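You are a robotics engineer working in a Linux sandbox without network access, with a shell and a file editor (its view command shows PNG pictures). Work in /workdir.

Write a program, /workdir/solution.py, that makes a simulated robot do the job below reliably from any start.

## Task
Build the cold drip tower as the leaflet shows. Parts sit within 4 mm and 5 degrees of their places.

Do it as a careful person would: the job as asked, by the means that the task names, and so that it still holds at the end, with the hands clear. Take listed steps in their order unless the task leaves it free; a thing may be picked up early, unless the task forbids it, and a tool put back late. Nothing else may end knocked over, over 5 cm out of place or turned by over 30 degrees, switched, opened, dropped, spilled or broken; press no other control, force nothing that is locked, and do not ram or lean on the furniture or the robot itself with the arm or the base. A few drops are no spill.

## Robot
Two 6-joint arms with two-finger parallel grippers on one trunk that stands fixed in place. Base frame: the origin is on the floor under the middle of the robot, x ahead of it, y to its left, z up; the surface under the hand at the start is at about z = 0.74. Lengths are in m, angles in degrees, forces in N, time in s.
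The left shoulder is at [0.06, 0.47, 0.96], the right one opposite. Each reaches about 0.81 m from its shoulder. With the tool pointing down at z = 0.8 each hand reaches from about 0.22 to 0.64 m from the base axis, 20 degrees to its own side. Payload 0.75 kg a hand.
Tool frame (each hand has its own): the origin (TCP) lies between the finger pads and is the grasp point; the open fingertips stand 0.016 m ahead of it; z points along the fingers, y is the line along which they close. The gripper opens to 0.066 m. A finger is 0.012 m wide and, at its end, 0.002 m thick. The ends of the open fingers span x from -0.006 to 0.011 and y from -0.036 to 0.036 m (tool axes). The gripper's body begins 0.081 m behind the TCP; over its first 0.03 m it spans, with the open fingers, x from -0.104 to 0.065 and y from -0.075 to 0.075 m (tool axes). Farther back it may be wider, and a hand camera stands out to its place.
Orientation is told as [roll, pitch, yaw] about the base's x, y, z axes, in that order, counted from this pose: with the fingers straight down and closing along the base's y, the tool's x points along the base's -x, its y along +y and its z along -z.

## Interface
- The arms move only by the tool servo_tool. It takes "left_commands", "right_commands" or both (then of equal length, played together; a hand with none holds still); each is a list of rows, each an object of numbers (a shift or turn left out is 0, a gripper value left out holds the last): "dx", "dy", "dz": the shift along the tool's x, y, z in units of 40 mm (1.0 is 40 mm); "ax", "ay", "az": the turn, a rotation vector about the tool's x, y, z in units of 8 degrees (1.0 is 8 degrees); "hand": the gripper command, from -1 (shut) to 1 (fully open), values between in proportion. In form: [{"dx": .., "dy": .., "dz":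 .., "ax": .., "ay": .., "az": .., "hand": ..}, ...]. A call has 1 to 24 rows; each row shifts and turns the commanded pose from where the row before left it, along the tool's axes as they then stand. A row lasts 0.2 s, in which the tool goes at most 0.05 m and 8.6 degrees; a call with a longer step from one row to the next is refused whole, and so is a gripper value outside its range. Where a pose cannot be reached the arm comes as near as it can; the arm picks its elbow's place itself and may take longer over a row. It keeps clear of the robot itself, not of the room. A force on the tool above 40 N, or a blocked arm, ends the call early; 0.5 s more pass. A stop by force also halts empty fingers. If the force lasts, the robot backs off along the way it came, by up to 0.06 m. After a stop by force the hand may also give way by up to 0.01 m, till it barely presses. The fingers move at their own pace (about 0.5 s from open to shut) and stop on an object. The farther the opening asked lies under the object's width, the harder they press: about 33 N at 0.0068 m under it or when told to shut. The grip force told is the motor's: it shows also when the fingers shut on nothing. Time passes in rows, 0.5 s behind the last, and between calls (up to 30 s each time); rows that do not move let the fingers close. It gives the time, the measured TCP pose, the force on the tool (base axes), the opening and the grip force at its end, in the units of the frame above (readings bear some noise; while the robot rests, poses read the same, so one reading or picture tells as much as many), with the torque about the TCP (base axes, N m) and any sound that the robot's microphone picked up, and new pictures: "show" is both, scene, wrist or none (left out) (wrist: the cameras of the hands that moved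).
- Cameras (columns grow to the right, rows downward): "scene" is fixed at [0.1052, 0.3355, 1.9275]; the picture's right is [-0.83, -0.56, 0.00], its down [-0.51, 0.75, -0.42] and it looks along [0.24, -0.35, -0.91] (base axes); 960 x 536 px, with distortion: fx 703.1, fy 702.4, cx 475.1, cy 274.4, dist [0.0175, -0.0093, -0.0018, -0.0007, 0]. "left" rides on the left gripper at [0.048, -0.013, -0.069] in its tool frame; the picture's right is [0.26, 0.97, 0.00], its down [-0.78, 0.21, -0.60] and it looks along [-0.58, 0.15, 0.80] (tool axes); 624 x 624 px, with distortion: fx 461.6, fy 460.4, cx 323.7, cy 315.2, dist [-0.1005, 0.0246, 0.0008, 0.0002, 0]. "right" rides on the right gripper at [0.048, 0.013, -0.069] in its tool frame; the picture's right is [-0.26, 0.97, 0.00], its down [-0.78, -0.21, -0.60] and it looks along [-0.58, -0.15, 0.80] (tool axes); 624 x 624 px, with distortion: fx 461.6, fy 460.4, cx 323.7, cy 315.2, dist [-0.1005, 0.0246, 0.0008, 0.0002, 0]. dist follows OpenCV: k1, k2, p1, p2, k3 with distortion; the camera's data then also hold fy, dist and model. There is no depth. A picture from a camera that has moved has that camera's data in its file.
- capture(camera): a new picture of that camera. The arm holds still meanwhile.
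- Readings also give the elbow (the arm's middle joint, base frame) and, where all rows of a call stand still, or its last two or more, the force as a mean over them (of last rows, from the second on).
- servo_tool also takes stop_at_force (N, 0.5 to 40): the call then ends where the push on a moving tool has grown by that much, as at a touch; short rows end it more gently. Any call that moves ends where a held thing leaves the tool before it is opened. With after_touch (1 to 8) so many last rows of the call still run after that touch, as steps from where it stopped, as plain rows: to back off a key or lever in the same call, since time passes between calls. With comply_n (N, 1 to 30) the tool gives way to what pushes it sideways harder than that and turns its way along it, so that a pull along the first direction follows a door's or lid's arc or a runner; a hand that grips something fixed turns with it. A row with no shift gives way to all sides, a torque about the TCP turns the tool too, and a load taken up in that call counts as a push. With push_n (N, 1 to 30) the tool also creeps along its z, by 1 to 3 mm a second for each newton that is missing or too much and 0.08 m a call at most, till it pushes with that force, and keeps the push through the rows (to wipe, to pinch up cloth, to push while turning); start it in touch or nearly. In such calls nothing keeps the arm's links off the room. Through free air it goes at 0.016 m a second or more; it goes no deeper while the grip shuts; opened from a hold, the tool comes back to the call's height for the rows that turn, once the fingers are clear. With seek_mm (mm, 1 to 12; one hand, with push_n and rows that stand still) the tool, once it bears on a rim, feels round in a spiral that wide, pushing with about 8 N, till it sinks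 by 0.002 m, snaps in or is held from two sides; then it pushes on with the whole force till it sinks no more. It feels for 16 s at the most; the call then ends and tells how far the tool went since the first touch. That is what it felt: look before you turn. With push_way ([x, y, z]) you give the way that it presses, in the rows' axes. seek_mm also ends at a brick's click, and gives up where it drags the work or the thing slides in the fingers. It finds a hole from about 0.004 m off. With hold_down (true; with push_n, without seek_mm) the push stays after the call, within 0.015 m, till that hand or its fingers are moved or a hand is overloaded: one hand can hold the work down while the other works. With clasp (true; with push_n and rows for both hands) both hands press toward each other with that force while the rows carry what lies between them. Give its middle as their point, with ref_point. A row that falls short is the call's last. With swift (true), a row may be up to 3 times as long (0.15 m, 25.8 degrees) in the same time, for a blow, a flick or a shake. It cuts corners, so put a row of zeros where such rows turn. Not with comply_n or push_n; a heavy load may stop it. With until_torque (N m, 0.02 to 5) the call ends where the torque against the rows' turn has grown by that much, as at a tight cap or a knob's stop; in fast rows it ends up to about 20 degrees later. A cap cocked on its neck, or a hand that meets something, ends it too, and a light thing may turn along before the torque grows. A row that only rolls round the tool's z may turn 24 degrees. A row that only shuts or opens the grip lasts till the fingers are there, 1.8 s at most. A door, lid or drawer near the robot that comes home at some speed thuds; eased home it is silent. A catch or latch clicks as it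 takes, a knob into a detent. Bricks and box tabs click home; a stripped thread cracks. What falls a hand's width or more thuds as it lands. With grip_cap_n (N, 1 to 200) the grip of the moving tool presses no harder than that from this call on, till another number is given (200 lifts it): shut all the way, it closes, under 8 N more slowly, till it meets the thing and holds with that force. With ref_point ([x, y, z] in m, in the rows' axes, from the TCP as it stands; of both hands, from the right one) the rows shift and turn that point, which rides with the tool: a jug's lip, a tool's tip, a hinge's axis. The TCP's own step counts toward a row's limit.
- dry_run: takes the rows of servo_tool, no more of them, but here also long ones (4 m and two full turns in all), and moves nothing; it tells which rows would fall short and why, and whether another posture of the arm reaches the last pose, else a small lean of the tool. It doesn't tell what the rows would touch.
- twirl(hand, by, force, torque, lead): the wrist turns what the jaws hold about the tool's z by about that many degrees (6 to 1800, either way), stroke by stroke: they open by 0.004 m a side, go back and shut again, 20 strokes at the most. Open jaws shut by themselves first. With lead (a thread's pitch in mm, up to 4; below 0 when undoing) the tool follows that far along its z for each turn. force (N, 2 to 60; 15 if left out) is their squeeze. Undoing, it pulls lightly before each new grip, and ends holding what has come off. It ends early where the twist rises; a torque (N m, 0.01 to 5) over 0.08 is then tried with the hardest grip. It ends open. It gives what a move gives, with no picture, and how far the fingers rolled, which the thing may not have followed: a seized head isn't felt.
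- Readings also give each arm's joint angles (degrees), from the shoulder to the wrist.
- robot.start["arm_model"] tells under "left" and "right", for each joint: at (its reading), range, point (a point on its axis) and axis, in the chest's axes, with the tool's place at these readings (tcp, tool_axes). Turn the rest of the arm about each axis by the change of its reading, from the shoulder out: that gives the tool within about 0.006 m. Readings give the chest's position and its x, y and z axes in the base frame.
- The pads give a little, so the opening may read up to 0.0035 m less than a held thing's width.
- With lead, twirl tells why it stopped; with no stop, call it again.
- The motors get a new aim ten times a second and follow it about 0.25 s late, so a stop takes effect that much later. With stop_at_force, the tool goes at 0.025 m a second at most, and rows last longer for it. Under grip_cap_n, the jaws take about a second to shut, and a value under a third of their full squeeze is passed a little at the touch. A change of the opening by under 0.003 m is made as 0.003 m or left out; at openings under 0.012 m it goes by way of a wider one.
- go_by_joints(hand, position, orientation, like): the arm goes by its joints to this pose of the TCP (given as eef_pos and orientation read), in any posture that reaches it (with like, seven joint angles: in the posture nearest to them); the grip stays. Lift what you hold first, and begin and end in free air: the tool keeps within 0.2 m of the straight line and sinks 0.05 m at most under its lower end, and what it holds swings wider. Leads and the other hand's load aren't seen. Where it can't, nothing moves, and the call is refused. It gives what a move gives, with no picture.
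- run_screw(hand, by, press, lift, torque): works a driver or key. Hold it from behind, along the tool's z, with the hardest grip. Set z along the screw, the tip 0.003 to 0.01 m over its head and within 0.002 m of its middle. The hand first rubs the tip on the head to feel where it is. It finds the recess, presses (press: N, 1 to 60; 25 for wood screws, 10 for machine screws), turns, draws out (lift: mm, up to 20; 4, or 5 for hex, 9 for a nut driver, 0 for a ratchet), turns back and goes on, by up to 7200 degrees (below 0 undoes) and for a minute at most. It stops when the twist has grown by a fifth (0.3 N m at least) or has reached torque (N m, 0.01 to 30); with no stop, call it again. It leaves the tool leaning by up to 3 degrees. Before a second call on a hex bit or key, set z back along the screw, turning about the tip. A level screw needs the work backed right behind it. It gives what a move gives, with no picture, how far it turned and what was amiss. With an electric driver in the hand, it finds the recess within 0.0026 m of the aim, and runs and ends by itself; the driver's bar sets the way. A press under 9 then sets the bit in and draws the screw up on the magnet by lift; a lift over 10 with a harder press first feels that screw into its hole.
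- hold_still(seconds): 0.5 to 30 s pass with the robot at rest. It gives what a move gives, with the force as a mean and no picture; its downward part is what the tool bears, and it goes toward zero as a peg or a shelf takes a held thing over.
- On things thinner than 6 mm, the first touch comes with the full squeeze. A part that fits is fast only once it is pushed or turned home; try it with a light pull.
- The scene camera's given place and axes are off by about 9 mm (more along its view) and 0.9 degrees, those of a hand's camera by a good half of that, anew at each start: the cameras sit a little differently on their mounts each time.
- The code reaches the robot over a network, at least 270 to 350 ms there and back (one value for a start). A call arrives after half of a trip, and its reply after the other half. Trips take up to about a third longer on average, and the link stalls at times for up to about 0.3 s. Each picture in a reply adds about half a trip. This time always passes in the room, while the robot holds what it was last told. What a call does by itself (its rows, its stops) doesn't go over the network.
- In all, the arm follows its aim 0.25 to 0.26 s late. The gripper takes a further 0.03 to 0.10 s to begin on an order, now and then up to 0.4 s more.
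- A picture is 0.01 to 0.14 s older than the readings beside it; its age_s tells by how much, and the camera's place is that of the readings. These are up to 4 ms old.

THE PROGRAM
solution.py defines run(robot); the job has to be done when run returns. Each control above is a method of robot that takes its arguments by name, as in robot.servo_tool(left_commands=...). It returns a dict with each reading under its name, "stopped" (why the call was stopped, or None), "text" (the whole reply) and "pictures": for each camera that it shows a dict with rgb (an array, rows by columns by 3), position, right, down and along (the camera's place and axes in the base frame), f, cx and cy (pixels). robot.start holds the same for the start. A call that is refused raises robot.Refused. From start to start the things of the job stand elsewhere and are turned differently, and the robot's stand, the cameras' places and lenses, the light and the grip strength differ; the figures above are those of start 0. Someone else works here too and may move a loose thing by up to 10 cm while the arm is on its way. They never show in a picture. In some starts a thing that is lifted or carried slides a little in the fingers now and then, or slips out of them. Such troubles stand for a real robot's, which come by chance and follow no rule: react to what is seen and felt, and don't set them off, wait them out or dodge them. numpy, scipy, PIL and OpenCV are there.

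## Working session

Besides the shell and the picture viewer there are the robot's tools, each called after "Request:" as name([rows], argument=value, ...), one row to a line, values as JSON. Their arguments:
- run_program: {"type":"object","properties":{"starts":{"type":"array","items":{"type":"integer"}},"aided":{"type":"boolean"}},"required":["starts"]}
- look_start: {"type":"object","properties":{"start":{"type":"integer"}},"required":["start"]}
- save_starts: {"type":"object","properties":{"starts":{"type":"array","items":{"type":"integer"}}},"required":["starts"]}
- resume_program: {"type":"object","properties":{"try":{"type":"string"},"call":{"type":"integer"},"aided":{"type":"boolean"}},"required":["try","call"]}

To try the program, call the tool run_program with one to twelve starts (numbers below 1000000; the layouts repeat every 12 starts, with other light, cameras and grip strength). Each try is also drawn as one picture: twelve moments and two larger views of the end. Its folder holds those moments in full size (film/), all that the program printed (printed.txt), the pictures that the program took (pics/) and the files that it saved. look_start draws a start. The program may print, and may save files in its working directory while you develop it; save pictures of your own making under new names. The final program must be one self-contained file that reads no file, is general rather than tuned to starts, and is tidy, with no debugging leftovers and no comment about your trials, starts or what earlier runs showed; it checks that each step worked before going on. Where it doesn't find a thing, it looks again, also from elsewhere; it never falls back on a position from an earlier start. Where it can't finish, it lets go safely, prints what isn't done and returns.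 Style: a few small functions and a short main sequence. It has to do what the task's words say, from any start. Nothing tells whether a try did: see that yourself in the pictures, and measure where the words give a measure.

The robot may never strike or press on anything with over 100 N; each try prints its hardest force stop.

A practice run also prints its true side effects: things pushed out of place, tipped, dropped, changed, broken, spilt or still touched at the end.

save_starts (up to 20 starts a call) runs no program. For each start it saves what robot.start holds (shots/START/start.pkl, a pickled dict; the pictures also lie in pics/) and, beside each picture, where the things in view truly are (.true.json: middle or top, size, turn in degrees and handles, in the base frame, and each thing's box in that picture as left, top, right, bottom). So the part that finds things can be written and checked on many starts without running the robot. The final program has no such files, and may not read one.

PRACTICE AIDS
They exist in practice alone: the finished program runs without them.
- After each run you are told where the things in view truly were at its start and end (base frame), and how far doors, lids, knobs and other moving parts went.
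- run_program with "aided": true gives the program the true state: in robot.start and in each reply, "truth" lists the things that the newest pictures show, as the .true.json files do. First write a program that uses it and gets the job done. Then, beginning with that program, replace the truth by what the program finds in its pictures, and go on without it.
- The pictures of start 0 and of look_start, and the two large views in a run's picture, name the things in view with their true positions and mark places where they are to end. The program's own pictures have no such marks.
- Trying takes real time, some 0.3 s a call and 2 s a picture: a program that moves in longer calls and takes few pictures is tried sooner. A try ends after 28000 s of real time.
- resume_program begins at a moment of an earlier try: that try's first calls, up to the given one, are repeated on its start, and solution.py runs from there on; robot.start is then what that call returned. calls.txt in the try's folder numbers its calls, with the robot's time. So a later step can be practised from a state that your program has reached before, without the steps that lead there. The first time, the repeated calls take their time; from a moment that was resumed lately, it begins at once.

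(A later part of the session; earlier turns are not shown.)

View /workdir/runs/019_start49/film.png

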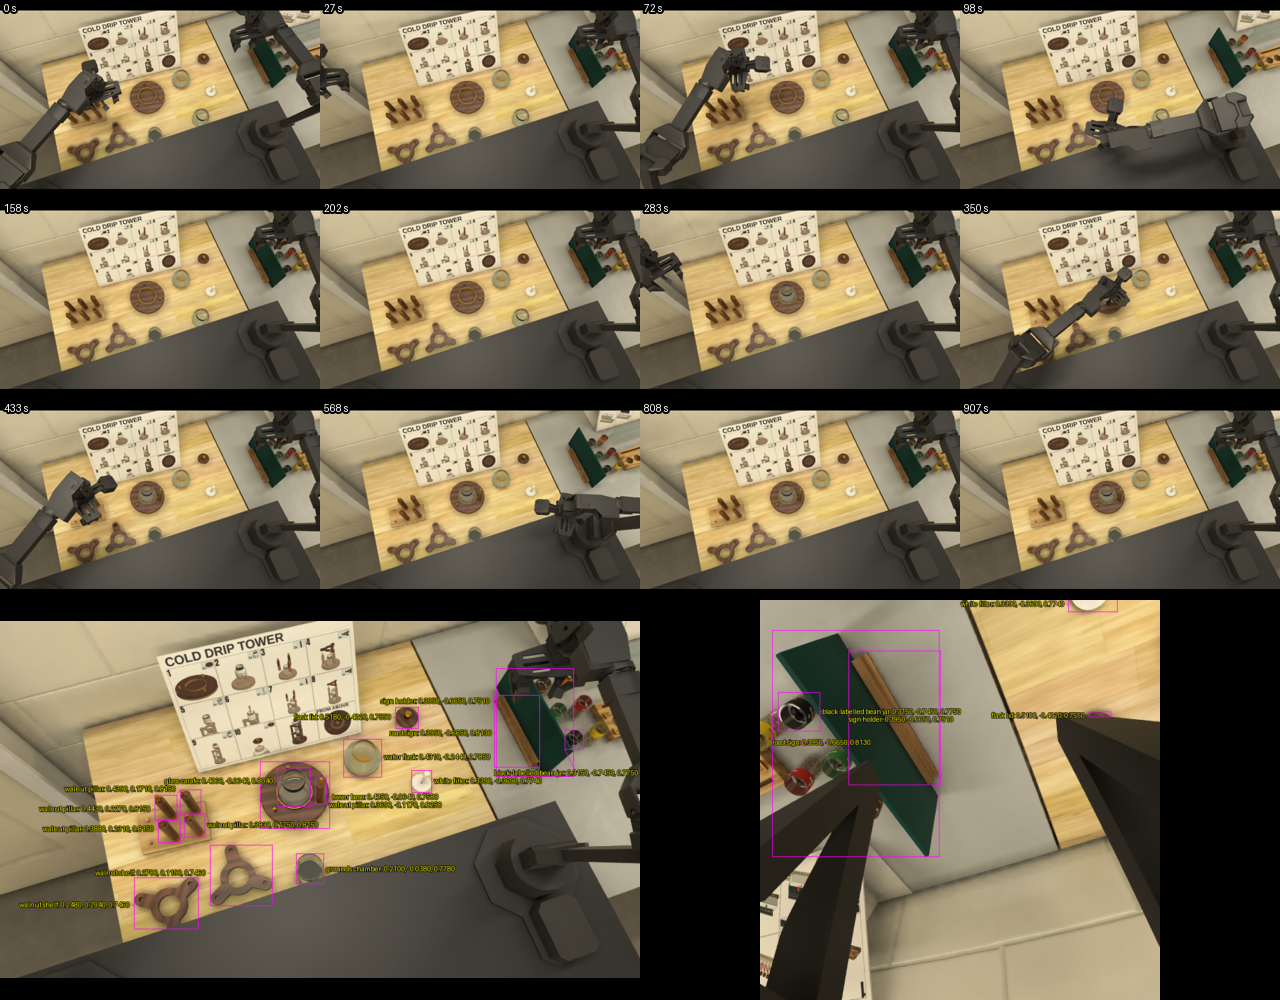

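```bash
cd /workdir; wc -l src/*.py; cat src/70_builder.py
```

```text
  131 src/10_kin.py
  220 src/20_shapes.py
  197 src/30_vision.py
  133 src/40_arm.py
   62 src/50_calibration.py
  157 src/60_room.py
  409 src/70_builder.py
 1309 total
# ---------------------------------------------------------------- looking and handling

MIDDLE = [np.zeros(3)]
# The leaflet's steps: part, its seats, their height over the table, how far it goes in.
STEPS = [("carafe", MIDDLE, 22, 7), *[("pillar", CORNERS, 22, 14)] * 3, ("shelf", MIDDLE, 122, 26),
         ("chamber", MIDDLE, 122, 12), ("filter", MIDDLE, 140, 58), *[("pillar", CORNERS, 134, 14)] * 3,
         ("shelf", MIDDLE, 234, 26), ("flask", MIDDLE, 234, 12), ("lid", MIDDLE, 316, 8)]
PLACES = np.array(list(itertools.product(range(171, 770, 49), range(-600, 540, 49))))
HOVER = 20  # how far over the mouth of its seat a part is looked at
PARALLAX = 1.0  # how much nearer than it is a held part looks, compared with the tower
PLAY = {"filter": 3, "lid": 3}  # how far off their seat those parts may be that the seat does not guide
RELAY = 45  # the cost of setting a part down on the way
NUDGES = [spin(Z, 137.5 * k)[:2, 0] * 1.2 * np.sqrt(k) for k in (0, *range(5))]  # aims of the tries at a seat
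# How a part may have slid in the fingers: how far down, by what turn about the pads, and the doubt of that turn.
SLIPS = [(0, 0, 0.1), (0, 0, 3), (16, 0, 1), (32, 0, 1), (46, 0, 1), (0, -14, 3), (0, 14, 3), (0, -28, 3), (0, 28, 3)]
# How a fallen part lies: the lean of its axis and the height of its middle.
FALLEN = {"carafe": (90, 38), "pillar": (90, 11), "chamber": (90, 29), "filter": (105, 15), "flask": (54, 43)}


def standing(name):
    """The poses in which a part stands on the table or on the rack."""
    return [shift(z=TABLE + z) for z in ((12, 0) if name == "pillar" else (0,))]


def lying(name):
    """The poses in which a part lies there on its side, with its x axis down."""
    for level, heading in itertools.product(standing(name), range(0, 360, 15)) if name in FALLEN else ():
        tilt, height = FALLEN[name]
        yield level @ shift(z=height) @ spin(Z, heading) @ spin(Y, tilt) @ shift(z=-SHAPES[name].height / 2)


def places_near(point, reach):
    return PLACES[norm(PLACES - point[:2]) < reach]


def parked(side):
    sign = np.sign(SHOULDER[side][1])
    return inverse(side, tool_pose((330, 520 * sign, 1070), 10 * sign, 0))


def sits(seat, pose, play):
    """Whether a pose is level, at the seat's height and within this distance of it."""
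    error = inv(seat) @ pose
    return norm(error[:2, 3]) < play and abs(error[2, 3]) < 4 and lean(error) < 4


def is_at(pose, part):
    return norm(part.local(pose[:3, 3])) < RISE / 2


class Builder(Room):
    def __init__(self, robot):
        super().__init__()
        self.arms = [Arm(robot, side) for side in SIDES]
        self.working, self.rounds, self.setbacks = None, 0, 0

    @property
    def steps(self):
        """The steps still to be done."""
        return STEPS[max(len(self.tower) - 1, 0):]

    @property
    def missing(self):
        """How many parts of each kind have not been found."""
        return Counter(step[0] for step in self.steps) - Counter(part.name for part in self.loose)

    def seats(self):
        """The empty seats for the next step."""
        name, corners, height, _ = self.steps[0]
        seats = [Part(name, self.tower[0].pose @ shift(*corner[:2], height)) for corner in corners]
        return [seat for seat in seats if all(norm(seat.middle - part.middle) > 5 for part in self.tower if part.name == name)]

    def travel(self, arm, goal, opening=None):
        """Takes the arm to a posture, once the other one is out of the way."""
        if self.working not in (None, arm):
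            self.park()
        self.working = arm
        if opening and opening < arm.opening:
            arm.grip(opening)
        for q in self.route(arm, goal):
            arm.sweep(q)
        if opening:
            arm.grip(opening)

    def park(self):
        if self.working:
            self.travel(self.working, parked(self.working.side))
            self.working.jump(parked(self.working.side))
            self.working = None

    # ------------------------------------------------------------ the table

    def look_at(self, arm, target, distances, tilts, turns=(0, -25, 25)):
        """A list with a picture of the target, if the hand can get one."""
        for q in self.viewpoints(arm, target, distances, tilts, turns):
            self.travel(arm, q, OPEN)
            return [arm.look()]
        return []

    def overview(self):
        """Pictures of the table and the tower's top, from other directions each time."""
        views, turns = [], np.roll([0, 25, -25], -self.rounds)
        self.rounds += 1
        for arm in sorted(self.arms, key=lambda arm: arm is not self.working):
            for x, y in ((340, 400), (580, 400), (580, 130), (340, 130)):
                target = np.array([x, np.copysign(y, SHOULDER[arm.side][1]), TABLE + 20])
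                views += self.look_at(arm, target, (400, 460), (-12, 0, 10, 20, 30), turns)
            for tilts in ((10, 20), (45, 35)) if self.tower else ():
                views += self.look_at(arm, self.tower[-1].middle, (300, 360), tilts, turns)
        return views

    def calibrate(self):
        """Finds the base, each arm's errors and the leaflet. Gives the pictures taken for it."""
        for arm in self.arms:
            arm.zero, arm.flex = np.zeros(6), np.zeros(6)
            if not self.rounds:
                arm.jump(parked(arm.side))
        views = self.overview()
        for arm in self.arms:
            measure_mount(arm, [view for view in views if view.arm is arm])
        match, base = max((found for view in views for found in
                           search([view], "base", standing("base"), places_near([470, 0], 370), (), 1)), key=first)
        if match < 0.3:
            raise Trouble("the base is not to be seen")
        behind = shift(*base.pose[:3, 3]) @ shift(x=100)
        self.fixtures = [Part("leaflet", behind)]
        for arm in self.arms[::-1]:
            views += self.look_round(arm, base, [view.reading for view in facing(views, base) if view.arm is arm])
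        self.tower = [calibrate_on(base, self.arms, views)]
        leanings = [shift(z=TABLE) @ spin(Z, angle) for angle in np.arange(-5, 5.1, 2)]
        match, leaflet = max(search(views, "leaflet", leanings, places_near(behind[:2, 3] + [50, 0], 200), self.tower, 3), key=first)
        self.fixtures = [leaflet] if match > 0.5 else self.fixtures
        return views

    def look_round(self, arm, base, used):
        """Pictures of the base from postures as unlike each other and those used as can be."""
        free = np.array(list(self.viewpoints(arm, base.middle, (250, 330, 410), (-10, 10, 25, 40), rolls=(-35, 0, 35))))
        views, used = [], used or [arm.reading]
        for _ in range(5 if len(free) else 0):
            used.append(free[np.min([norm((free - q) * [2, 2, 2, 1, 1, 1]) for q in used], axis=0).argmax()])
            self.travel(arm, used[-1])
            views.append(arm.look())
        return views

    def survey(self, views):
        """Finds the tower, checks its top and the loose parts, and searches for those that are not where they were."""
        self.find_tower(views)
        top = list(itertools.takewhile(lambda part: part.name == self.tower[-1].name, self.tower[:0:-1]))
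        gone = [part for part in self.loose + top if facing(views, part) and
                refine(views, part, self.parts([part]))[0] < (0.35 if part in top else 0.45)]
        self.tower, self.loose = ([part for part in parts if part not in gone] for parts in (self.tower, self.loose))
        if self.steps[0][0] in self.missing:
            self.find_at_seat(views)
        for rests in (standing, lying):
            self.find_loose(views, rests)
        if self.missing and self.setbacks < 3:
            raise Trouble("not to be seen: " + ", ".join(self.missing))

    def find_tower(self, views):
        base, others = self.tower[0], self.parts(self.tower[:1])
        if refine(views, base, others)[0] < 0.45:
            turned = shift(z=TABLE) @ spin(Z, bearing(base.pose[:, 0]))
            match, found = max(search(views, "base", [turned], places_near(base.middle, 160), (), 3), key=first)
            if match < 0.3:
                raise Trouble("the base is not to be seen")
            self.move_tower(found.pose @ inv(base.pose))

    def move_tower(self, move):
        for part in self.tower:
            part.pose = move @ part.pose

    def find_at_seat(self, views):
        """Looks whether the next part has got into a seat, or lies askew on it."""
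        guesses = []
        for seat, start in itertools.product(self.seats(), map(twist, grid(u=(30, 10), v=(30, 10)))):
            part = seat.at(seat.pose @ shift(z=min(seat.shape.radius, 30) * lean(start) / 60) @ start)
            best, score = scan(facing(views, part), [part], part.pose, grid(u=(5, 1.25), v=(5, 1.25)), self.parts())
            guesses.append((score, part.at(part.pose @ twist(best)), seat))
        match, part, seat = max(((*refine(views, part, self.parts(), [4, 4, 4, 5, 5, 4]), seat)
                                 for _, part, seat in sorted(guesses, key=first)[-8:]), key=first)
        if match > 0.38:
            self.tower.append(seat) if sits(seat.pose, part.pose, 4) else self.loose.append(part)

    def find_loose(self, views, rests):
        """Searches the table for the missing parts, and takes a closer look at doubtful finds."""
        rated = [found for name, count in self.missing.items() for found in
                 search(views, name, rests(name), PLACES, self.tower + self.loose, 2 * count + 5)]
        for match, part in sorted(rated, key=first, reverse=True):
            if match > 0.3 and part.name in self.missing and part.clear_of(self.tower + self.loose):
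                if match < 0.62 or self.setbacks:
                    arm = min(self.arms, key=lambda arm: norm(SHOULDER[arm.side] - part.middle))
                    close = self.look_at(arm, part.middle, (280, 340, 420), (0, -12, 10, 20, 30))
                    match, part = refine(close, part, self.parts())
                if match > 0.42:
                    self.add_loose(part)

    def add_loose(self, part):
        self.loose.append(part)
        if part.pose[2, 3] > TABLE + 10 and not part.fallen:
            self.fixtures.append(Part("board", part.pose))
        points = np.vstack([part.surface, self.tower[0].surface])[:, :2]
        self.near_corner, self.far_corner = np.minimum(self.near_corner, points.min(0)), np.maximum(self.far_corner, points.max(0))

    # ------------------------------------------------------------ planning a move

    def plan(self):
        """The next move toward the hardest empty seat: arm, grasp, part, goal, and how far it goes in there."""
        name, _, _, depth = self.steps[0]
        parts = [part for part in self.loose if part.name == name]
        parts = [part for part in parts if part.fallen] or parts
        if not parts:
            raise Trouble(f"no {name} is to be seen")
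        choices = [(grasp, cost + self.dice.uniform(0, 12 * self.setbacks)) for grasp, cost in grasps(parts[0])]

        def options(among, opening, rise):
            """For each arm and grasp: the cost of the handiest part, that part turned to suit, and as it is."""
            return {(arm, i): min(((*self.reach(arm, part, grasp, opening, rise), part) for part in among), key=first)
                    for arm in self.arms for i, (grasp, _) in enumerate(choices)}

        def cheapest(takes, puts):
            return min(((takes[key][0] + puts[key][0] + choices[key[1]][1], key) for key in takes), key=first)

        takes = options(parts, approach_opening(name), RISE)
        puts = max((options([seat], release_opening(name), depth + HOVER) for seat in self.seats()),
                   key=lambda puts: cheapest(puts, puts)[0])
        cost, key = cheapest(takes, puts)
        moves = [(cost + 10 * RELAY * parts[0].fallen, key, puts)]  # a fallen part had better be stood up first
        if moves[0][0] > RELAY + cheapest(takes, takes)[0] / 2 + cheapest(puts, puts)[0] / 2:
            for spot in self.spots(name, {cheapest(ends, ends)[1][0].side for ends in (takes, puts)}):
                stops = options([spot], approach_opening(name), RISE)
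                cost, key = cheapest(takes, stops)
                moves.append((cost + cheapest(stops, puts)[0] + RELAY, key, stops))
        cost, key, goals = min(moves, key=first)
        if cost == np.inf:
            raise Trouble(f"the {name} is out of reach")
        _, turned, part = takes[key]
        part.pose = turned.pose
        return key[0], choices[key[1]][0], part, goals[key][1], depth * (goals is puts)

    # ------------------------------------------------------------ measuring from close by

    def measure(self, view, parts, frame, twists, spread, others):
        """The motion that brings these parts onto the picture, how well they match then, and how many edges show."""
        start, _ = scan([view], parts, frame, twists, others, 160)
        near, far = (fit([view], parts, frame, spread, others, start=guess) for guess in (np.zeros(6), start))
        return far if far[1] > near[1] + 0.03 else near

    def measure_part(self, view, part):
        turns = part.shape.turns or part.fallen
        twists, spread = grid(x=(8, 0.8), y=(8, 0.8), w=(4 * turns, 1)), [3, 3, 1, 0.3, 0.3, 3 if turns else 0.01]
        move, match, count = self.measure(view, [part], shift(*part.middle), twists, spread, self.parts([part]))
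        if match < 0.4 or count < 20:
            raise Trouble(f"the {part.name} is not where it was")
        return part.at(move @ part.pose)

    def measure_load(self, view):
        """Finds how the part sits in the fingers, and tells whether it was to be seen there."""
        arm, pads, tried = view.arm, view.hand @ shift(3, 0, 8), []
        for drop, turn, doubt in SLIPS:
            part = arm.load.at(shift(z=-drop) @ pads @ spin(Y, turn) @ inv(pads) @ view.hand @ arm.load.pose)
            move, match, _ = self.measure(view, [part], pads, grid(x=(9, 0.75), z=(12, 1), v=(3 * doubt, 1)),
                                          [1.5, 0.4, 1.5, 0.3 + doubt / 10, doubt, 0.3 + doubt / 10], self.parts())
            tried.append((match - doubt / 30 - (drop + abs(turn)) / 400, part.at(move @ part.pose)))
            match, part = max(tried, key=first)
            if match > 0.68 and len(tried) > 1:
                break
        if match > 0.3:
            arm.load = part.at(inv(view.hand) @ part.pose)
        return match > 0.3

    def measure_fit(self, view, seat):
        """Measures the load and the tower in one picture. Gives the seat as the load has to be aimed at it."""
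        seen, height = self.measure_load(view), seat.pose[2, 3]
        if height < TABLE + 20:
            return seat.pose
        if not seen:
            raise Trouble(f"the {seat.name} is not to be seen in the hand")
        load = seat.at(view.hand @ view.arm.load.pose)
        frame, twists = self.tower[0].pose @ shift(z=height - TABLE), grid(x=(4, 0.8), y=(4, 0.8), w=(2, 1))
        move, match, count = self.measure(view, self.tower, frame, twists, [1, 1, 0.6, 0.1, 0.1, 0.6], self.loose + [load])
        if match < 0.3 and count > 60:
            raise Trouble("the tower is not where it was")
        level = upright(move @ frame, height) @ inv(frame)
        self.move_tower(level)
        seat.pose = level @ seat.pose
        return shift(*PARALLAX * spin(Z, bearing(view.hand[:, 0]))[:2, 0]) @ seat.pose

    # ------------------------------------------------------------ handling

    def take(self, arm, part, grasp):
        opening, width = approach_opening(part.name), GRIPS[part.name][3]
        self.travel(arm, inverse(arm.side, part.pose @ grasp @ shift(z=-BACK)), opening)
        arm.way_out = arm.pose
        for back in (38, 0):
            part.pose = self.measure_part(arm.look(), part).pose
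            tool = part.pose @ grasp @ shift(z=-back)
            arm.line(tool, 6)
            arm.settle(tool, within=1.2 + back / 20, tries=4)
        held = inv(arm.pose) @ part.pose
        arm.grip(0)
        if not width - 5 < arm.opening < width + 2.5:
            arm.grip(opening)
            raise Trouble(f"the fingers missed the {part.name}")
        self.loose.remove(part)
        arm.source, arm.load = part, part.at(shift(y=-carried(held, grasp[:3, 3])[1]) @ held)
        arm.way_out = shift(z=RISE) @ arm.pose
        arm.line(shift(z=14) @ arm.pose, 3)
        arm.line(arm.way_out, 6)
        arm.way_out = None
        self.measure_load(arm.look())
        if is_at(arm.load_pose, part):
            raise Trouble(f"the {part.name} has not come up with the hand")

    def put(self, arm, goal, depth):
        """Sets the load down on the table, or, with a depth to go in by, on the tower."""
        height = (depth or 20) + HOVER
        if not is_at(arm.load_pose, goal):
            self.travel(arm, inverse(arm.side, shift(z=height) @ goal.pose @ inv(arm.load.pose)))
        arm.way_out = arm.pose
        for nudge in NUDGES:
            aim = shift(*nudge) @ self.measure_fit(arm.look(), goal)
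            if self.lower(arm, aim, depth) and sits(self.measure_fit(arm.look(), goal), arm.load_pose, PLAY.get(goal.name, 6)):
                break
            arm.line(shift(z=height + goal.pose[2, 3] - arm.load_pose[2, 3]) @ arm.pose, 4)
        else:
            raise Trouble(f"the {goal.name} does not go into its place")
        part = self.let_go(arm, goal)
        if not depth:
            self.add_loose(part)
        elif sits(goal.pose, part.pose, 4):
            self.tower.append(min(self.seats(), key=lambda seat: norm(seat.middle - goal.middle)))
        else:
            raise Trouble(f"the {goal.name} does not sit right")

    def lower(self, arm, aim, depth):
        """Lowers the load by stages to a pose that it goes into by this depth. Tells whether it got there."""
        tool, over = aim @ inv(arm.load.pose), depth + 5
        for height in (over, depth - 10, 0.3) if depth > 12 else (over, 0.3):
            arm.line(shift(z=height) @ tool, 5 if height == over else 2.5)
            if arm.load_pose[2, 3] - aim[2, 3] - height > (8 if height == over else 4):
                return False
            if height == over:
                arm.settle(shift(z=over) @ tool, arm.load.pose[:3, 3], within=0.8 if depth else 2)
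        return True

    def let_go(self, arm, goal):
        """Opens the hand and draws it back. Gives the part as it is seen then."""
        arm.load, tool = None, arm.pose
        arm.way_out = tool @ shift(z=-BACK)
        arm.grip(release_opening(goal.name))
        arm.line(tool @ shift(z=-25), 4)
        arm.line(arm.way_out, 8)
        arm.way_out = None
        return self.measure_part(arm.look(), goal)

    def free_hand(self):
        """Backs the working hand off, and sets down what it holds."""
        arm = self.working
        if arm and arm.way_out is not None:
            way_out, arm.way_out = arm.way_out, None
            arm.line(way_out, 4)
        if arm and arm.load:
            self.measure_load(arm.look())
            self.put(arm, arm.source if is_at(arm.load_pose, arm.source) else self.resting_place(arm), 0)

    def resting_place(self, arm):
        """A place for the load on the table, well away from the tower."""
        name, grasp = arm.load.name, inv(arm.load.pose)
        options = [self.reach(arm, spot, grasp, release_opening(name), 20 + HOVER) for spot in self.spots(name, [arm.side], 190)]
        options = [(cost + 4 * rank + self.dice.uniform(0, 12 * self.setbacks), spot)
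                   for rank, (cost, spot) in enumerate(options) if cost < np.inf]
        if not options:
            raise Trouble(f"no free place for the {name}")
        return min(options, key=first)[1]

    def advance(self):
        """Does the next step, after getting its bearings if need be."""
        if not self.tower:
            self.survey(self.calibrate())
        elif self.setbacks:
            todo = len(self.steps)
            self.free_hand()
            self.survey(self.overview())
            if len(self.steps) < todo:
                return
        for _ in range(4):
            arm, grasp, part, goal, depth = self.plan()
            self.take(arm, part, grasp)
            self.put(arm, goal, depth)
            if depth:
                return
        raise Trouble(f"the {part.name} does not get nearer to the tower")


def run(robot):
    builder = Builder(robot)
    while builder.steps and builder.setbacks < 7:
        try:
            builder.advance()
            builder.setbacks = 0
        except Trouble as trouble:
            print(f"Setback: {trouble}.")
            builder.setbacks += 1
    for last_move in (builder.free_hand, builder.park):
        try:
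            last_move()
        except Trouble as trouble:
            print(f"Setback: {trouble}.")
    print("Not built in: " + ", ".join(step[0] for step in builder.steps) if builder.steps else "The tower is built.")
```

```bash
cd /workdir; cat src/60_room.py src/40_arm.py
```

```text
# ---------------------------------------------------------------- finding ways and grasps

BACK = 65  # how far short of a part the hand looks at it
RISE = 35  # how far a part is lifted straight up
# Per part: the grasp's distance from its axis, the fingertips' height, the depth between them, the width there.
GRIPS = {"carafe": (0, 63, 10, 52.5), "pillar": (0, 76, 12, 22), "shelf": (50, 2.5, 6, 30), "chamber": (0, 48, 12, 58),
         "filter": (0, 53.5, 6, 14), "flask": (0, 75.5, 7, 55), "lid": (0, 18, 6, 18)}


def box(*spans):
    return list(itertools.product(*(np.linspace(low, high, int((high - low) / 17) + 2) for low, high in spans)))


@functools.cache
def hand_balls(opening):
    """Centres and radii of balls that cover the hand (tool axes)."""
    fingers = [np.linspace(*finger(opening, sign, back)[i:i + 2], 4)
               for sign in (-1, 1) for back in (0, 6, 13, 21, 30, 40, 50, 60, 68) for i in (0, 2)]
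    body = (box((-22, 22), (opening / 2 + 7, opening / 2 + 30), (-78, -54)) + box((-22, 32), (0, 75), (-102, -78)) +
            box((-25, 25), (0, 25), (-140, -105)) + box((-104, -50), (0, 22), (-132, -100)) +
            box((42, 66), (0, 23), (-90, -65)))
    body = np.unique(np.vstack([body, np.array(body) * [1, -1, 1]]), axis=0)
    wrist = np.linspace([0, 0, -150], [0, 0, -200], 3)
    return np.vstack([*fingers, body, wrist]), np.repeat([0, 4, 42], [4 * len(fingers), len(body), len(wrist)])


def grasps(part):
    """Tool poses in the part's axes, each with its cost. The table leaves less depth for a part that lies."""
    out, tips, depth, width = GRIPS[part.name]
    tilts, best = (-10, 0, 10, 20, 30, 38, 46, 54, 62, 70), 8
    if part.fallen:
        tilts, best, depth = (*tilts[3:], 78), 58, min(depth, width / 4)
    for tilt, heading in itertools.product(tilts, (0, 180) if out else (0,)):
        height = tips + depth * np.cos(np.radians(tilt)) + 5.6 * abs(np.sin(np.radians(tilt)))
        yield tool_pose((out, 0, height), heading, tilt) @ shift(-3.3, 0, depth - 16), (tilt - best)**2 / (20 if out else 50)


def approach_opening(name):
    return min(OPEN, GRIPS[name][3] + 17)


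def release_opening(name):
    return min(OPEN, GRIPS[name][3] + 10)


def shortened(way, clear):
    """The stops of a way after its start, without those that can be skipped."""
    if len(way) == 1:
        return []
    far = next((i for i in range(len(way) - 1, 1, -1) if clear(way[0], way[i])), 1)
    return [way[far]] + shortened(way[far:], clear)


class Room:
    """What stands on the table, and how the arms get about in it."""

    def __init__(self):
        self.tower, self.loose, self.fixtures = [], [], []
        self.near_corner, self.far_corner = np.full(2, np.inf), np.full(2, -np.inf)  # of where parts have stood
        self.dice = np.random.default_rng(0)

    def parts(self, but=()):
        return [part for part in self.tower + self.loose + self.fixtures if part not in but]

    def furniture_gaps(self, points, radii):
        """Gaps to the table, or to what may stand on its unknown stretches, and to the robot's stand."""
        x, y, z = points.T
        known = (y > self.near_corner[1] - 130) & (y < self.far_corner[1] + 180)
        gaps = z - np.where(known, TABLE - 8, 890), np.hypot((x - 180).clip(0), (z - 855).clip(0)) - 8
        return [min(FAR, (gap - radii).min()) for gap in gaps]

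    def gaps(self, arm, q, opening, load=None):
        """The gap between the arm in this posture and each thing."""
        _, elbow, wrist, tool = links(arm.side, q)
        centres, radii = hand_balls(round(opening))
        points = [carried(tool, centres), np.linspace(elbow[:3, 3], wrist[:3, 3], 8)]
        points = np.vstack(points + ([carried(tool, load.surface)] if load else []))
        radii = np.r_[radii, [45] * 8, np.zeros(len(points) - len(radii) - 8)]
        return np.array(self.furniture_gaps(points, radii) + [part.gap(points, radii) for part in self.parts()])

    def route(self, arm, goal):
        """Postures by which the arm gets to the goal clear of everything. Ways grow at random from both ends until
        two meet; the longer that takes, the less room they need."""
        def state(q):
            tool = forward(arm.side, q)
            return tool[:3, 3], self.gaps(arm, q, arm.opening, arm.load), lean(tool @ arm.load.pose) if arm.load else 0

        def free(q):
            here, gaps, tipped = state(q)
            need = np.min([room - 2 + 0.2 * care * norm(here - end) for end, room, _ in ends], axis=0)
            return (gaps >= np.minimum(need, 12 + 36 * care)).all() and tipped < max(end[2] for end in ends) + 25 - 15 * care

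        def clear(a, b):
            path = np.linspace(a, b, int(stride(arm.side, a, b) / 12) + 2)
            return all(free(q) for start in (4, 0, 2, 6, 1, 3, 5, 7) for q in path[start::8])

        ends, own, other = (state(arm.joints), state(goal)), [[arm.joints]], [[goal]]
        for attempt in range(1500):
            care, spread = 0.995**attempt, min(attempt, 50)
            way = own[int(len(own) * self.dice.random()**2)]
            step = shift(*self.dice.normal([0, 0, 50], [spread, spread, 40]) * self.dice.uniform(0.3, 1.5))
            bend = twist(np.r_[0, 0, 0, self.dice.normal(0, [0.02, 0.12, 0.2]) * spread])
            via = inverse(arm.side, step @ forward(arm.side, way[-1]) @ bend) if attempt else way[-1]
            if not attempt or slack(via) > 0 and clear(way[-1], via):
                own.append(way + [via])
                back = min(other, key=lambda way: stride(arm.side, way[-1], via))
                if clear(via, back[-1]):
                    return shortened((own[-1] + back[::-1])[::-1 if attempt % 2 else 1], clear)
            own, other = other, own
        raise Trouble(f"no free way for the {arm.side} arm")

    def viewpoints(self, arm, target, distances, tilts, turns=(0, -20, 20, -40, 40), rolls=(0,)):
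        """Free postures in which the hand's camera has the target just beyond the fingertips."""
        heading = bearing(target - SHOULDER[arm.side])
        for tilt, turn, distance, roll in itertools.product(tilts, turns, distances, rolls):
            tool = tool_pose((0, 0, 0), heading + turn, tilt, roll)
            q = inverse(arm.side, shift(*(target - carried(tool @ arm.mount @ spin(X, 11), [0, 0, distance]))) @ tool)
            if slack(q) > 5 and self.gaps(arm, q, OPEN).min() > 25:
                yield q

    def reach(self, arm, part, grasp, opening, rise):
        """The cost of this grasp on the part, and the part with its axes turned to the best side for it."""
        options, best = [], (np.inf, part)
        for turn in range(0, 360, 360 if part.fallen else 120 if part.shape.turns else 15):
            turned = part.at(part.pose @ spin(Z, turn))
            tool = turned.pose @ grasp
            if slack(inverse(arm.side, tool)) > 0:
                poses = tool, tool @ shift(z=-BACK / 2), tool @ shift(z=-BACK), shift(z=rise) @ tool
                path = np.array([inverse(arm.side, T) for T in poses])
                least = min(map(slack, path))
                if least > 0 and np.ptp(path, axis=0).max() < 40:
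                    options.append((max(0, 16 - least)**2 / 6 + 0.04 * abs(path[0, [3, 5]]).sum(), turned, path))
        for cost, turned, path in sorted(options, key=first):
            if cost < best[0]:
                gaps = np.min([self.gaps(arm, q, opening) for q in path], axis=0)
                cost += ((15 - gaps).clip(0)**2).sum() / 5 if gaps.min() > 2 else np.inf
                best = min(best, (cost, turned), key=first)
        return best

    def spots(self, name, sides, shun=0):
        """Free places on the table for a part; first come those handy for these arms and beyond shun from the tower."""
        rated, chosen = [], []
        lanes = [np.arange(low, high, 20) for low, high in zip(self.near_corner, self.far_corner)]
        for x, y, turn in itertools.product(*lanes, (0, 30, 60, 90) if SHAPES[name].turns else (0,)):
            spot = Part(name, shift(x, y, TABLE) @ spin(Z, turn))
            points, far = spot.surface, max(norm(SHOULDER[side][:2] - [x, y]) for side in sides)
            if far < 680 and (points[:, :2] > np.maximum(self.near_corner, [230, -np.inf])).all() and \
                    points[:, 1].max() < self.far_corner[1]:
                gap = min(part.gap(points) for part in self.parts())
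                if gap > 10:
                    rated.append((abs(far - 470) - 2.5 * gap + 5 * max(0, shun - norm(self.tower[0].local(points)).min()), spot))
        for _, spot in sorted(rated, key=first):
            if len(chosen) < 6 and all(norm(spot.middle - other.middle) > 35 for other in chosen):
                chosen.append(spot)
        return chosen


# ---------------------------------------------------------------- the arms

DOWN = np.diag([-1.0, 1, -1])
ROW = ("dx", "dy", "dz", "ax", "ay", "az")
SAG = np.array([0, 0.165, 0.155, 0.9, 0.45, 0])  # degrees that a joint gives per N m
FRICTION = np.array([0.27, 0.2, 0.43, 0.13, 0.13, 0.3])  # degrees that it trails its command
FRICTION_GROWTH = np.array([0, 0.078, 0, 0, 0, 0])


class Arm:
    """Moves one arm in true joint angles, making up for its zero errors, sag and friction."""

    def __init__(self, robot, side):
        self.robot, self.side = robot, side
        self.zero, self.flex, self.bias = np.zeros(6), np.zeros(6), np.zeros(6)
        self.note(robot.start)
        self.mount = self.drawn_mount = inv(forward(side, self.reading)) @ camera_pose(robot.start["pictures"][side])
        self.command = self.load = self.source = self.way_out = None

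    def note(self, reply):
        T = shift(*np.array(reply[self.side + "_eef_pos"]) * 1000)
        T[:3, :3] = Rotation.from_euler("xyz", reply[self.side + "_orientation"], degrees=True).as_matrix() @ DOWN
        self.reading, self.opening = inverse(self.side, T), reply[self.side + "_opening"] * 1000

    def call(self, control, **arguments):
        """Runs one of the robot's controls and sees that it went through and that the load is still held."""
        try:
            reply = control(**arguments)
        except self.robot.Refused as refusal:
            self.command = None
            raise Trouble(f"the {self.side} arm refused: {refusal}") from None
        before = self.opening
        self.note(reply)
        amiss = reply["stopped"] or ("out of reach" in reply["text"] and "out of reach")
        if amiss:
            self.command = self.reading if "now the measured one" in reply["text"] else None
        if self.load and self.opening < max(4, before - 5):
            name, self.load = self.load.name, self.load if self.opening > 4 else None
            raise Trouble(f"the {name} has slipped in the {self.side} hand")
        if amiss:
            raise Trouble(f"the {self.side} arm stopped: {amiss}")

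    def true_joints(self, reading):
        return reading + self.zero + self.flex * gravity(self.side, reading)

    @property
    def joints(self):
        return self.true_joints(self.reading)

    @property
    def pose(self):
        return forward(self.side, self.joints)

    @property
    def load_pose(self):
        return self.pose @ self.load.pose

    def order(self, q, way):
        """The command that brings the joints to q when they move in these directions."""
        load = gravity(self.side, q)
        return q - self.zero - (self.flex + SAG) * load - self.bias + way * (FRICTION + FRICTION_GROWTH * abs(load))

    def jump(self, q):
        """Goes by the joints through free air; this also makes the commanded pose known."""
        command = self.order(q, 0)
        T, sign = forward(self.side, command), 1 if self.side == "right" else -1
        self.call(self.robot.go_by_joints, hand=self.side, position=(T[:3, 3] / 1000).tolist(),
                  orientation=Rotation.from_matrix(T[:3, :3] @ DOWN).as_euler("xyz", degrees=True).tolist(),
                  like=(np.insert(command, 2, 0) * [sign, 1, 1, 1, sign, 1, sign]).tolist())
        self.command = command

    def send(self, rows):
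        self.call(self.robot.servo_tool, **{self.side + "_commands": rows})

    def step(self, a, b):
        """The tool's move between two postures, in the units of a row."""
        return untwist(inv(forward(self.side, a)) @ forward(self.side, b)) / [40, 40, 40, 8, 8, 8]

    def follow(self, path):
        """Runs through these joint angles, one row each. Gives the directions in which the joints last moved."""
        if min(map(slack, path)) < min(-4, slack(self.joints) - 1):
            raise Trouble(f"the {self.side} arm can't reach there")
        if self.command is None:
            self.jump(self.joints)
        commands, last = [self.command], self.joints
        for q in path:
            way = np.clip((q - last) / 0.06, -1, 1)
            last, command = q, self.order(q, way)
            step = self.step(commands[-1], command)
            commands.extend(np.linspace(commands[-1], command, int(max(norm(step[:3]), norm(step[3:]))) + 2)[1:])
        for start in range(0, len(commands) - 1, 24):
            stretch = commands[start:start + 25]
            self.command = stretch[-1]
            self.send([dict(zip(ROW, self.step(a, b).tolist())) for a, b in zip(stretch, stretch[1:])])
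        return way

    def line(self, goal, step):
        """Moves the tool straight to a pose."""
        start = self.pose
        change = untwist(inv(start) @ goal)
        count = int(max(norm(change[:3]) / step, norm(change[3:]) / 3)) + 1
        path = [inverse(self.side, start @ twist(change * t)) for t in np.linspace(0, 1, count + 1)[1:]]
        self.follow(path)

    def sweep(self, goal):
        """Moves the joints evenly to these angles."""
        start = self.joints
        far = norm(forward(self.side, goal)[:3, 3] - self.pose[:3, 3])
        way = self.follow(np.linspace(start, goal, int(max(far / 25, abs(goal - start).max() / 5)) + 3)[1:])
        self.learn(goal, way * (abs(goal - start) > 2), 0.4)

    def learn(self, goal, moved, gain):
        self.bias += gain * abs(moved) * np.clip(self.joints - goal, -0.8, 0.8)

    def settle(self, goal, point=(0, 0, 0), within=0.8, tries=6):
        """Corrects until a point that rides with the tool lies where the goal pose puts it."""
        for _ in range(tries):
            error = carried(goal, point) - carried(self.pose, point)
            if norm(error * [1, 1, 0.6]) < within:
                break
            q = inverse(self.side, goal)
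            self.learn(q, self.follow([q]), 0.35)

    def grip(self, opening):
        if abs(opening - self.opening) > 3:
            self.send([{"hand": opening / 33 - 1}])

    def look(self):
        picture = self.robot.capture(camera=self.side)["pictures"][self.side]
        self.reading = inverse(self.side, camera_pose(picture) @ inv(self.drawn_mount))
        return View(self, picture)
```

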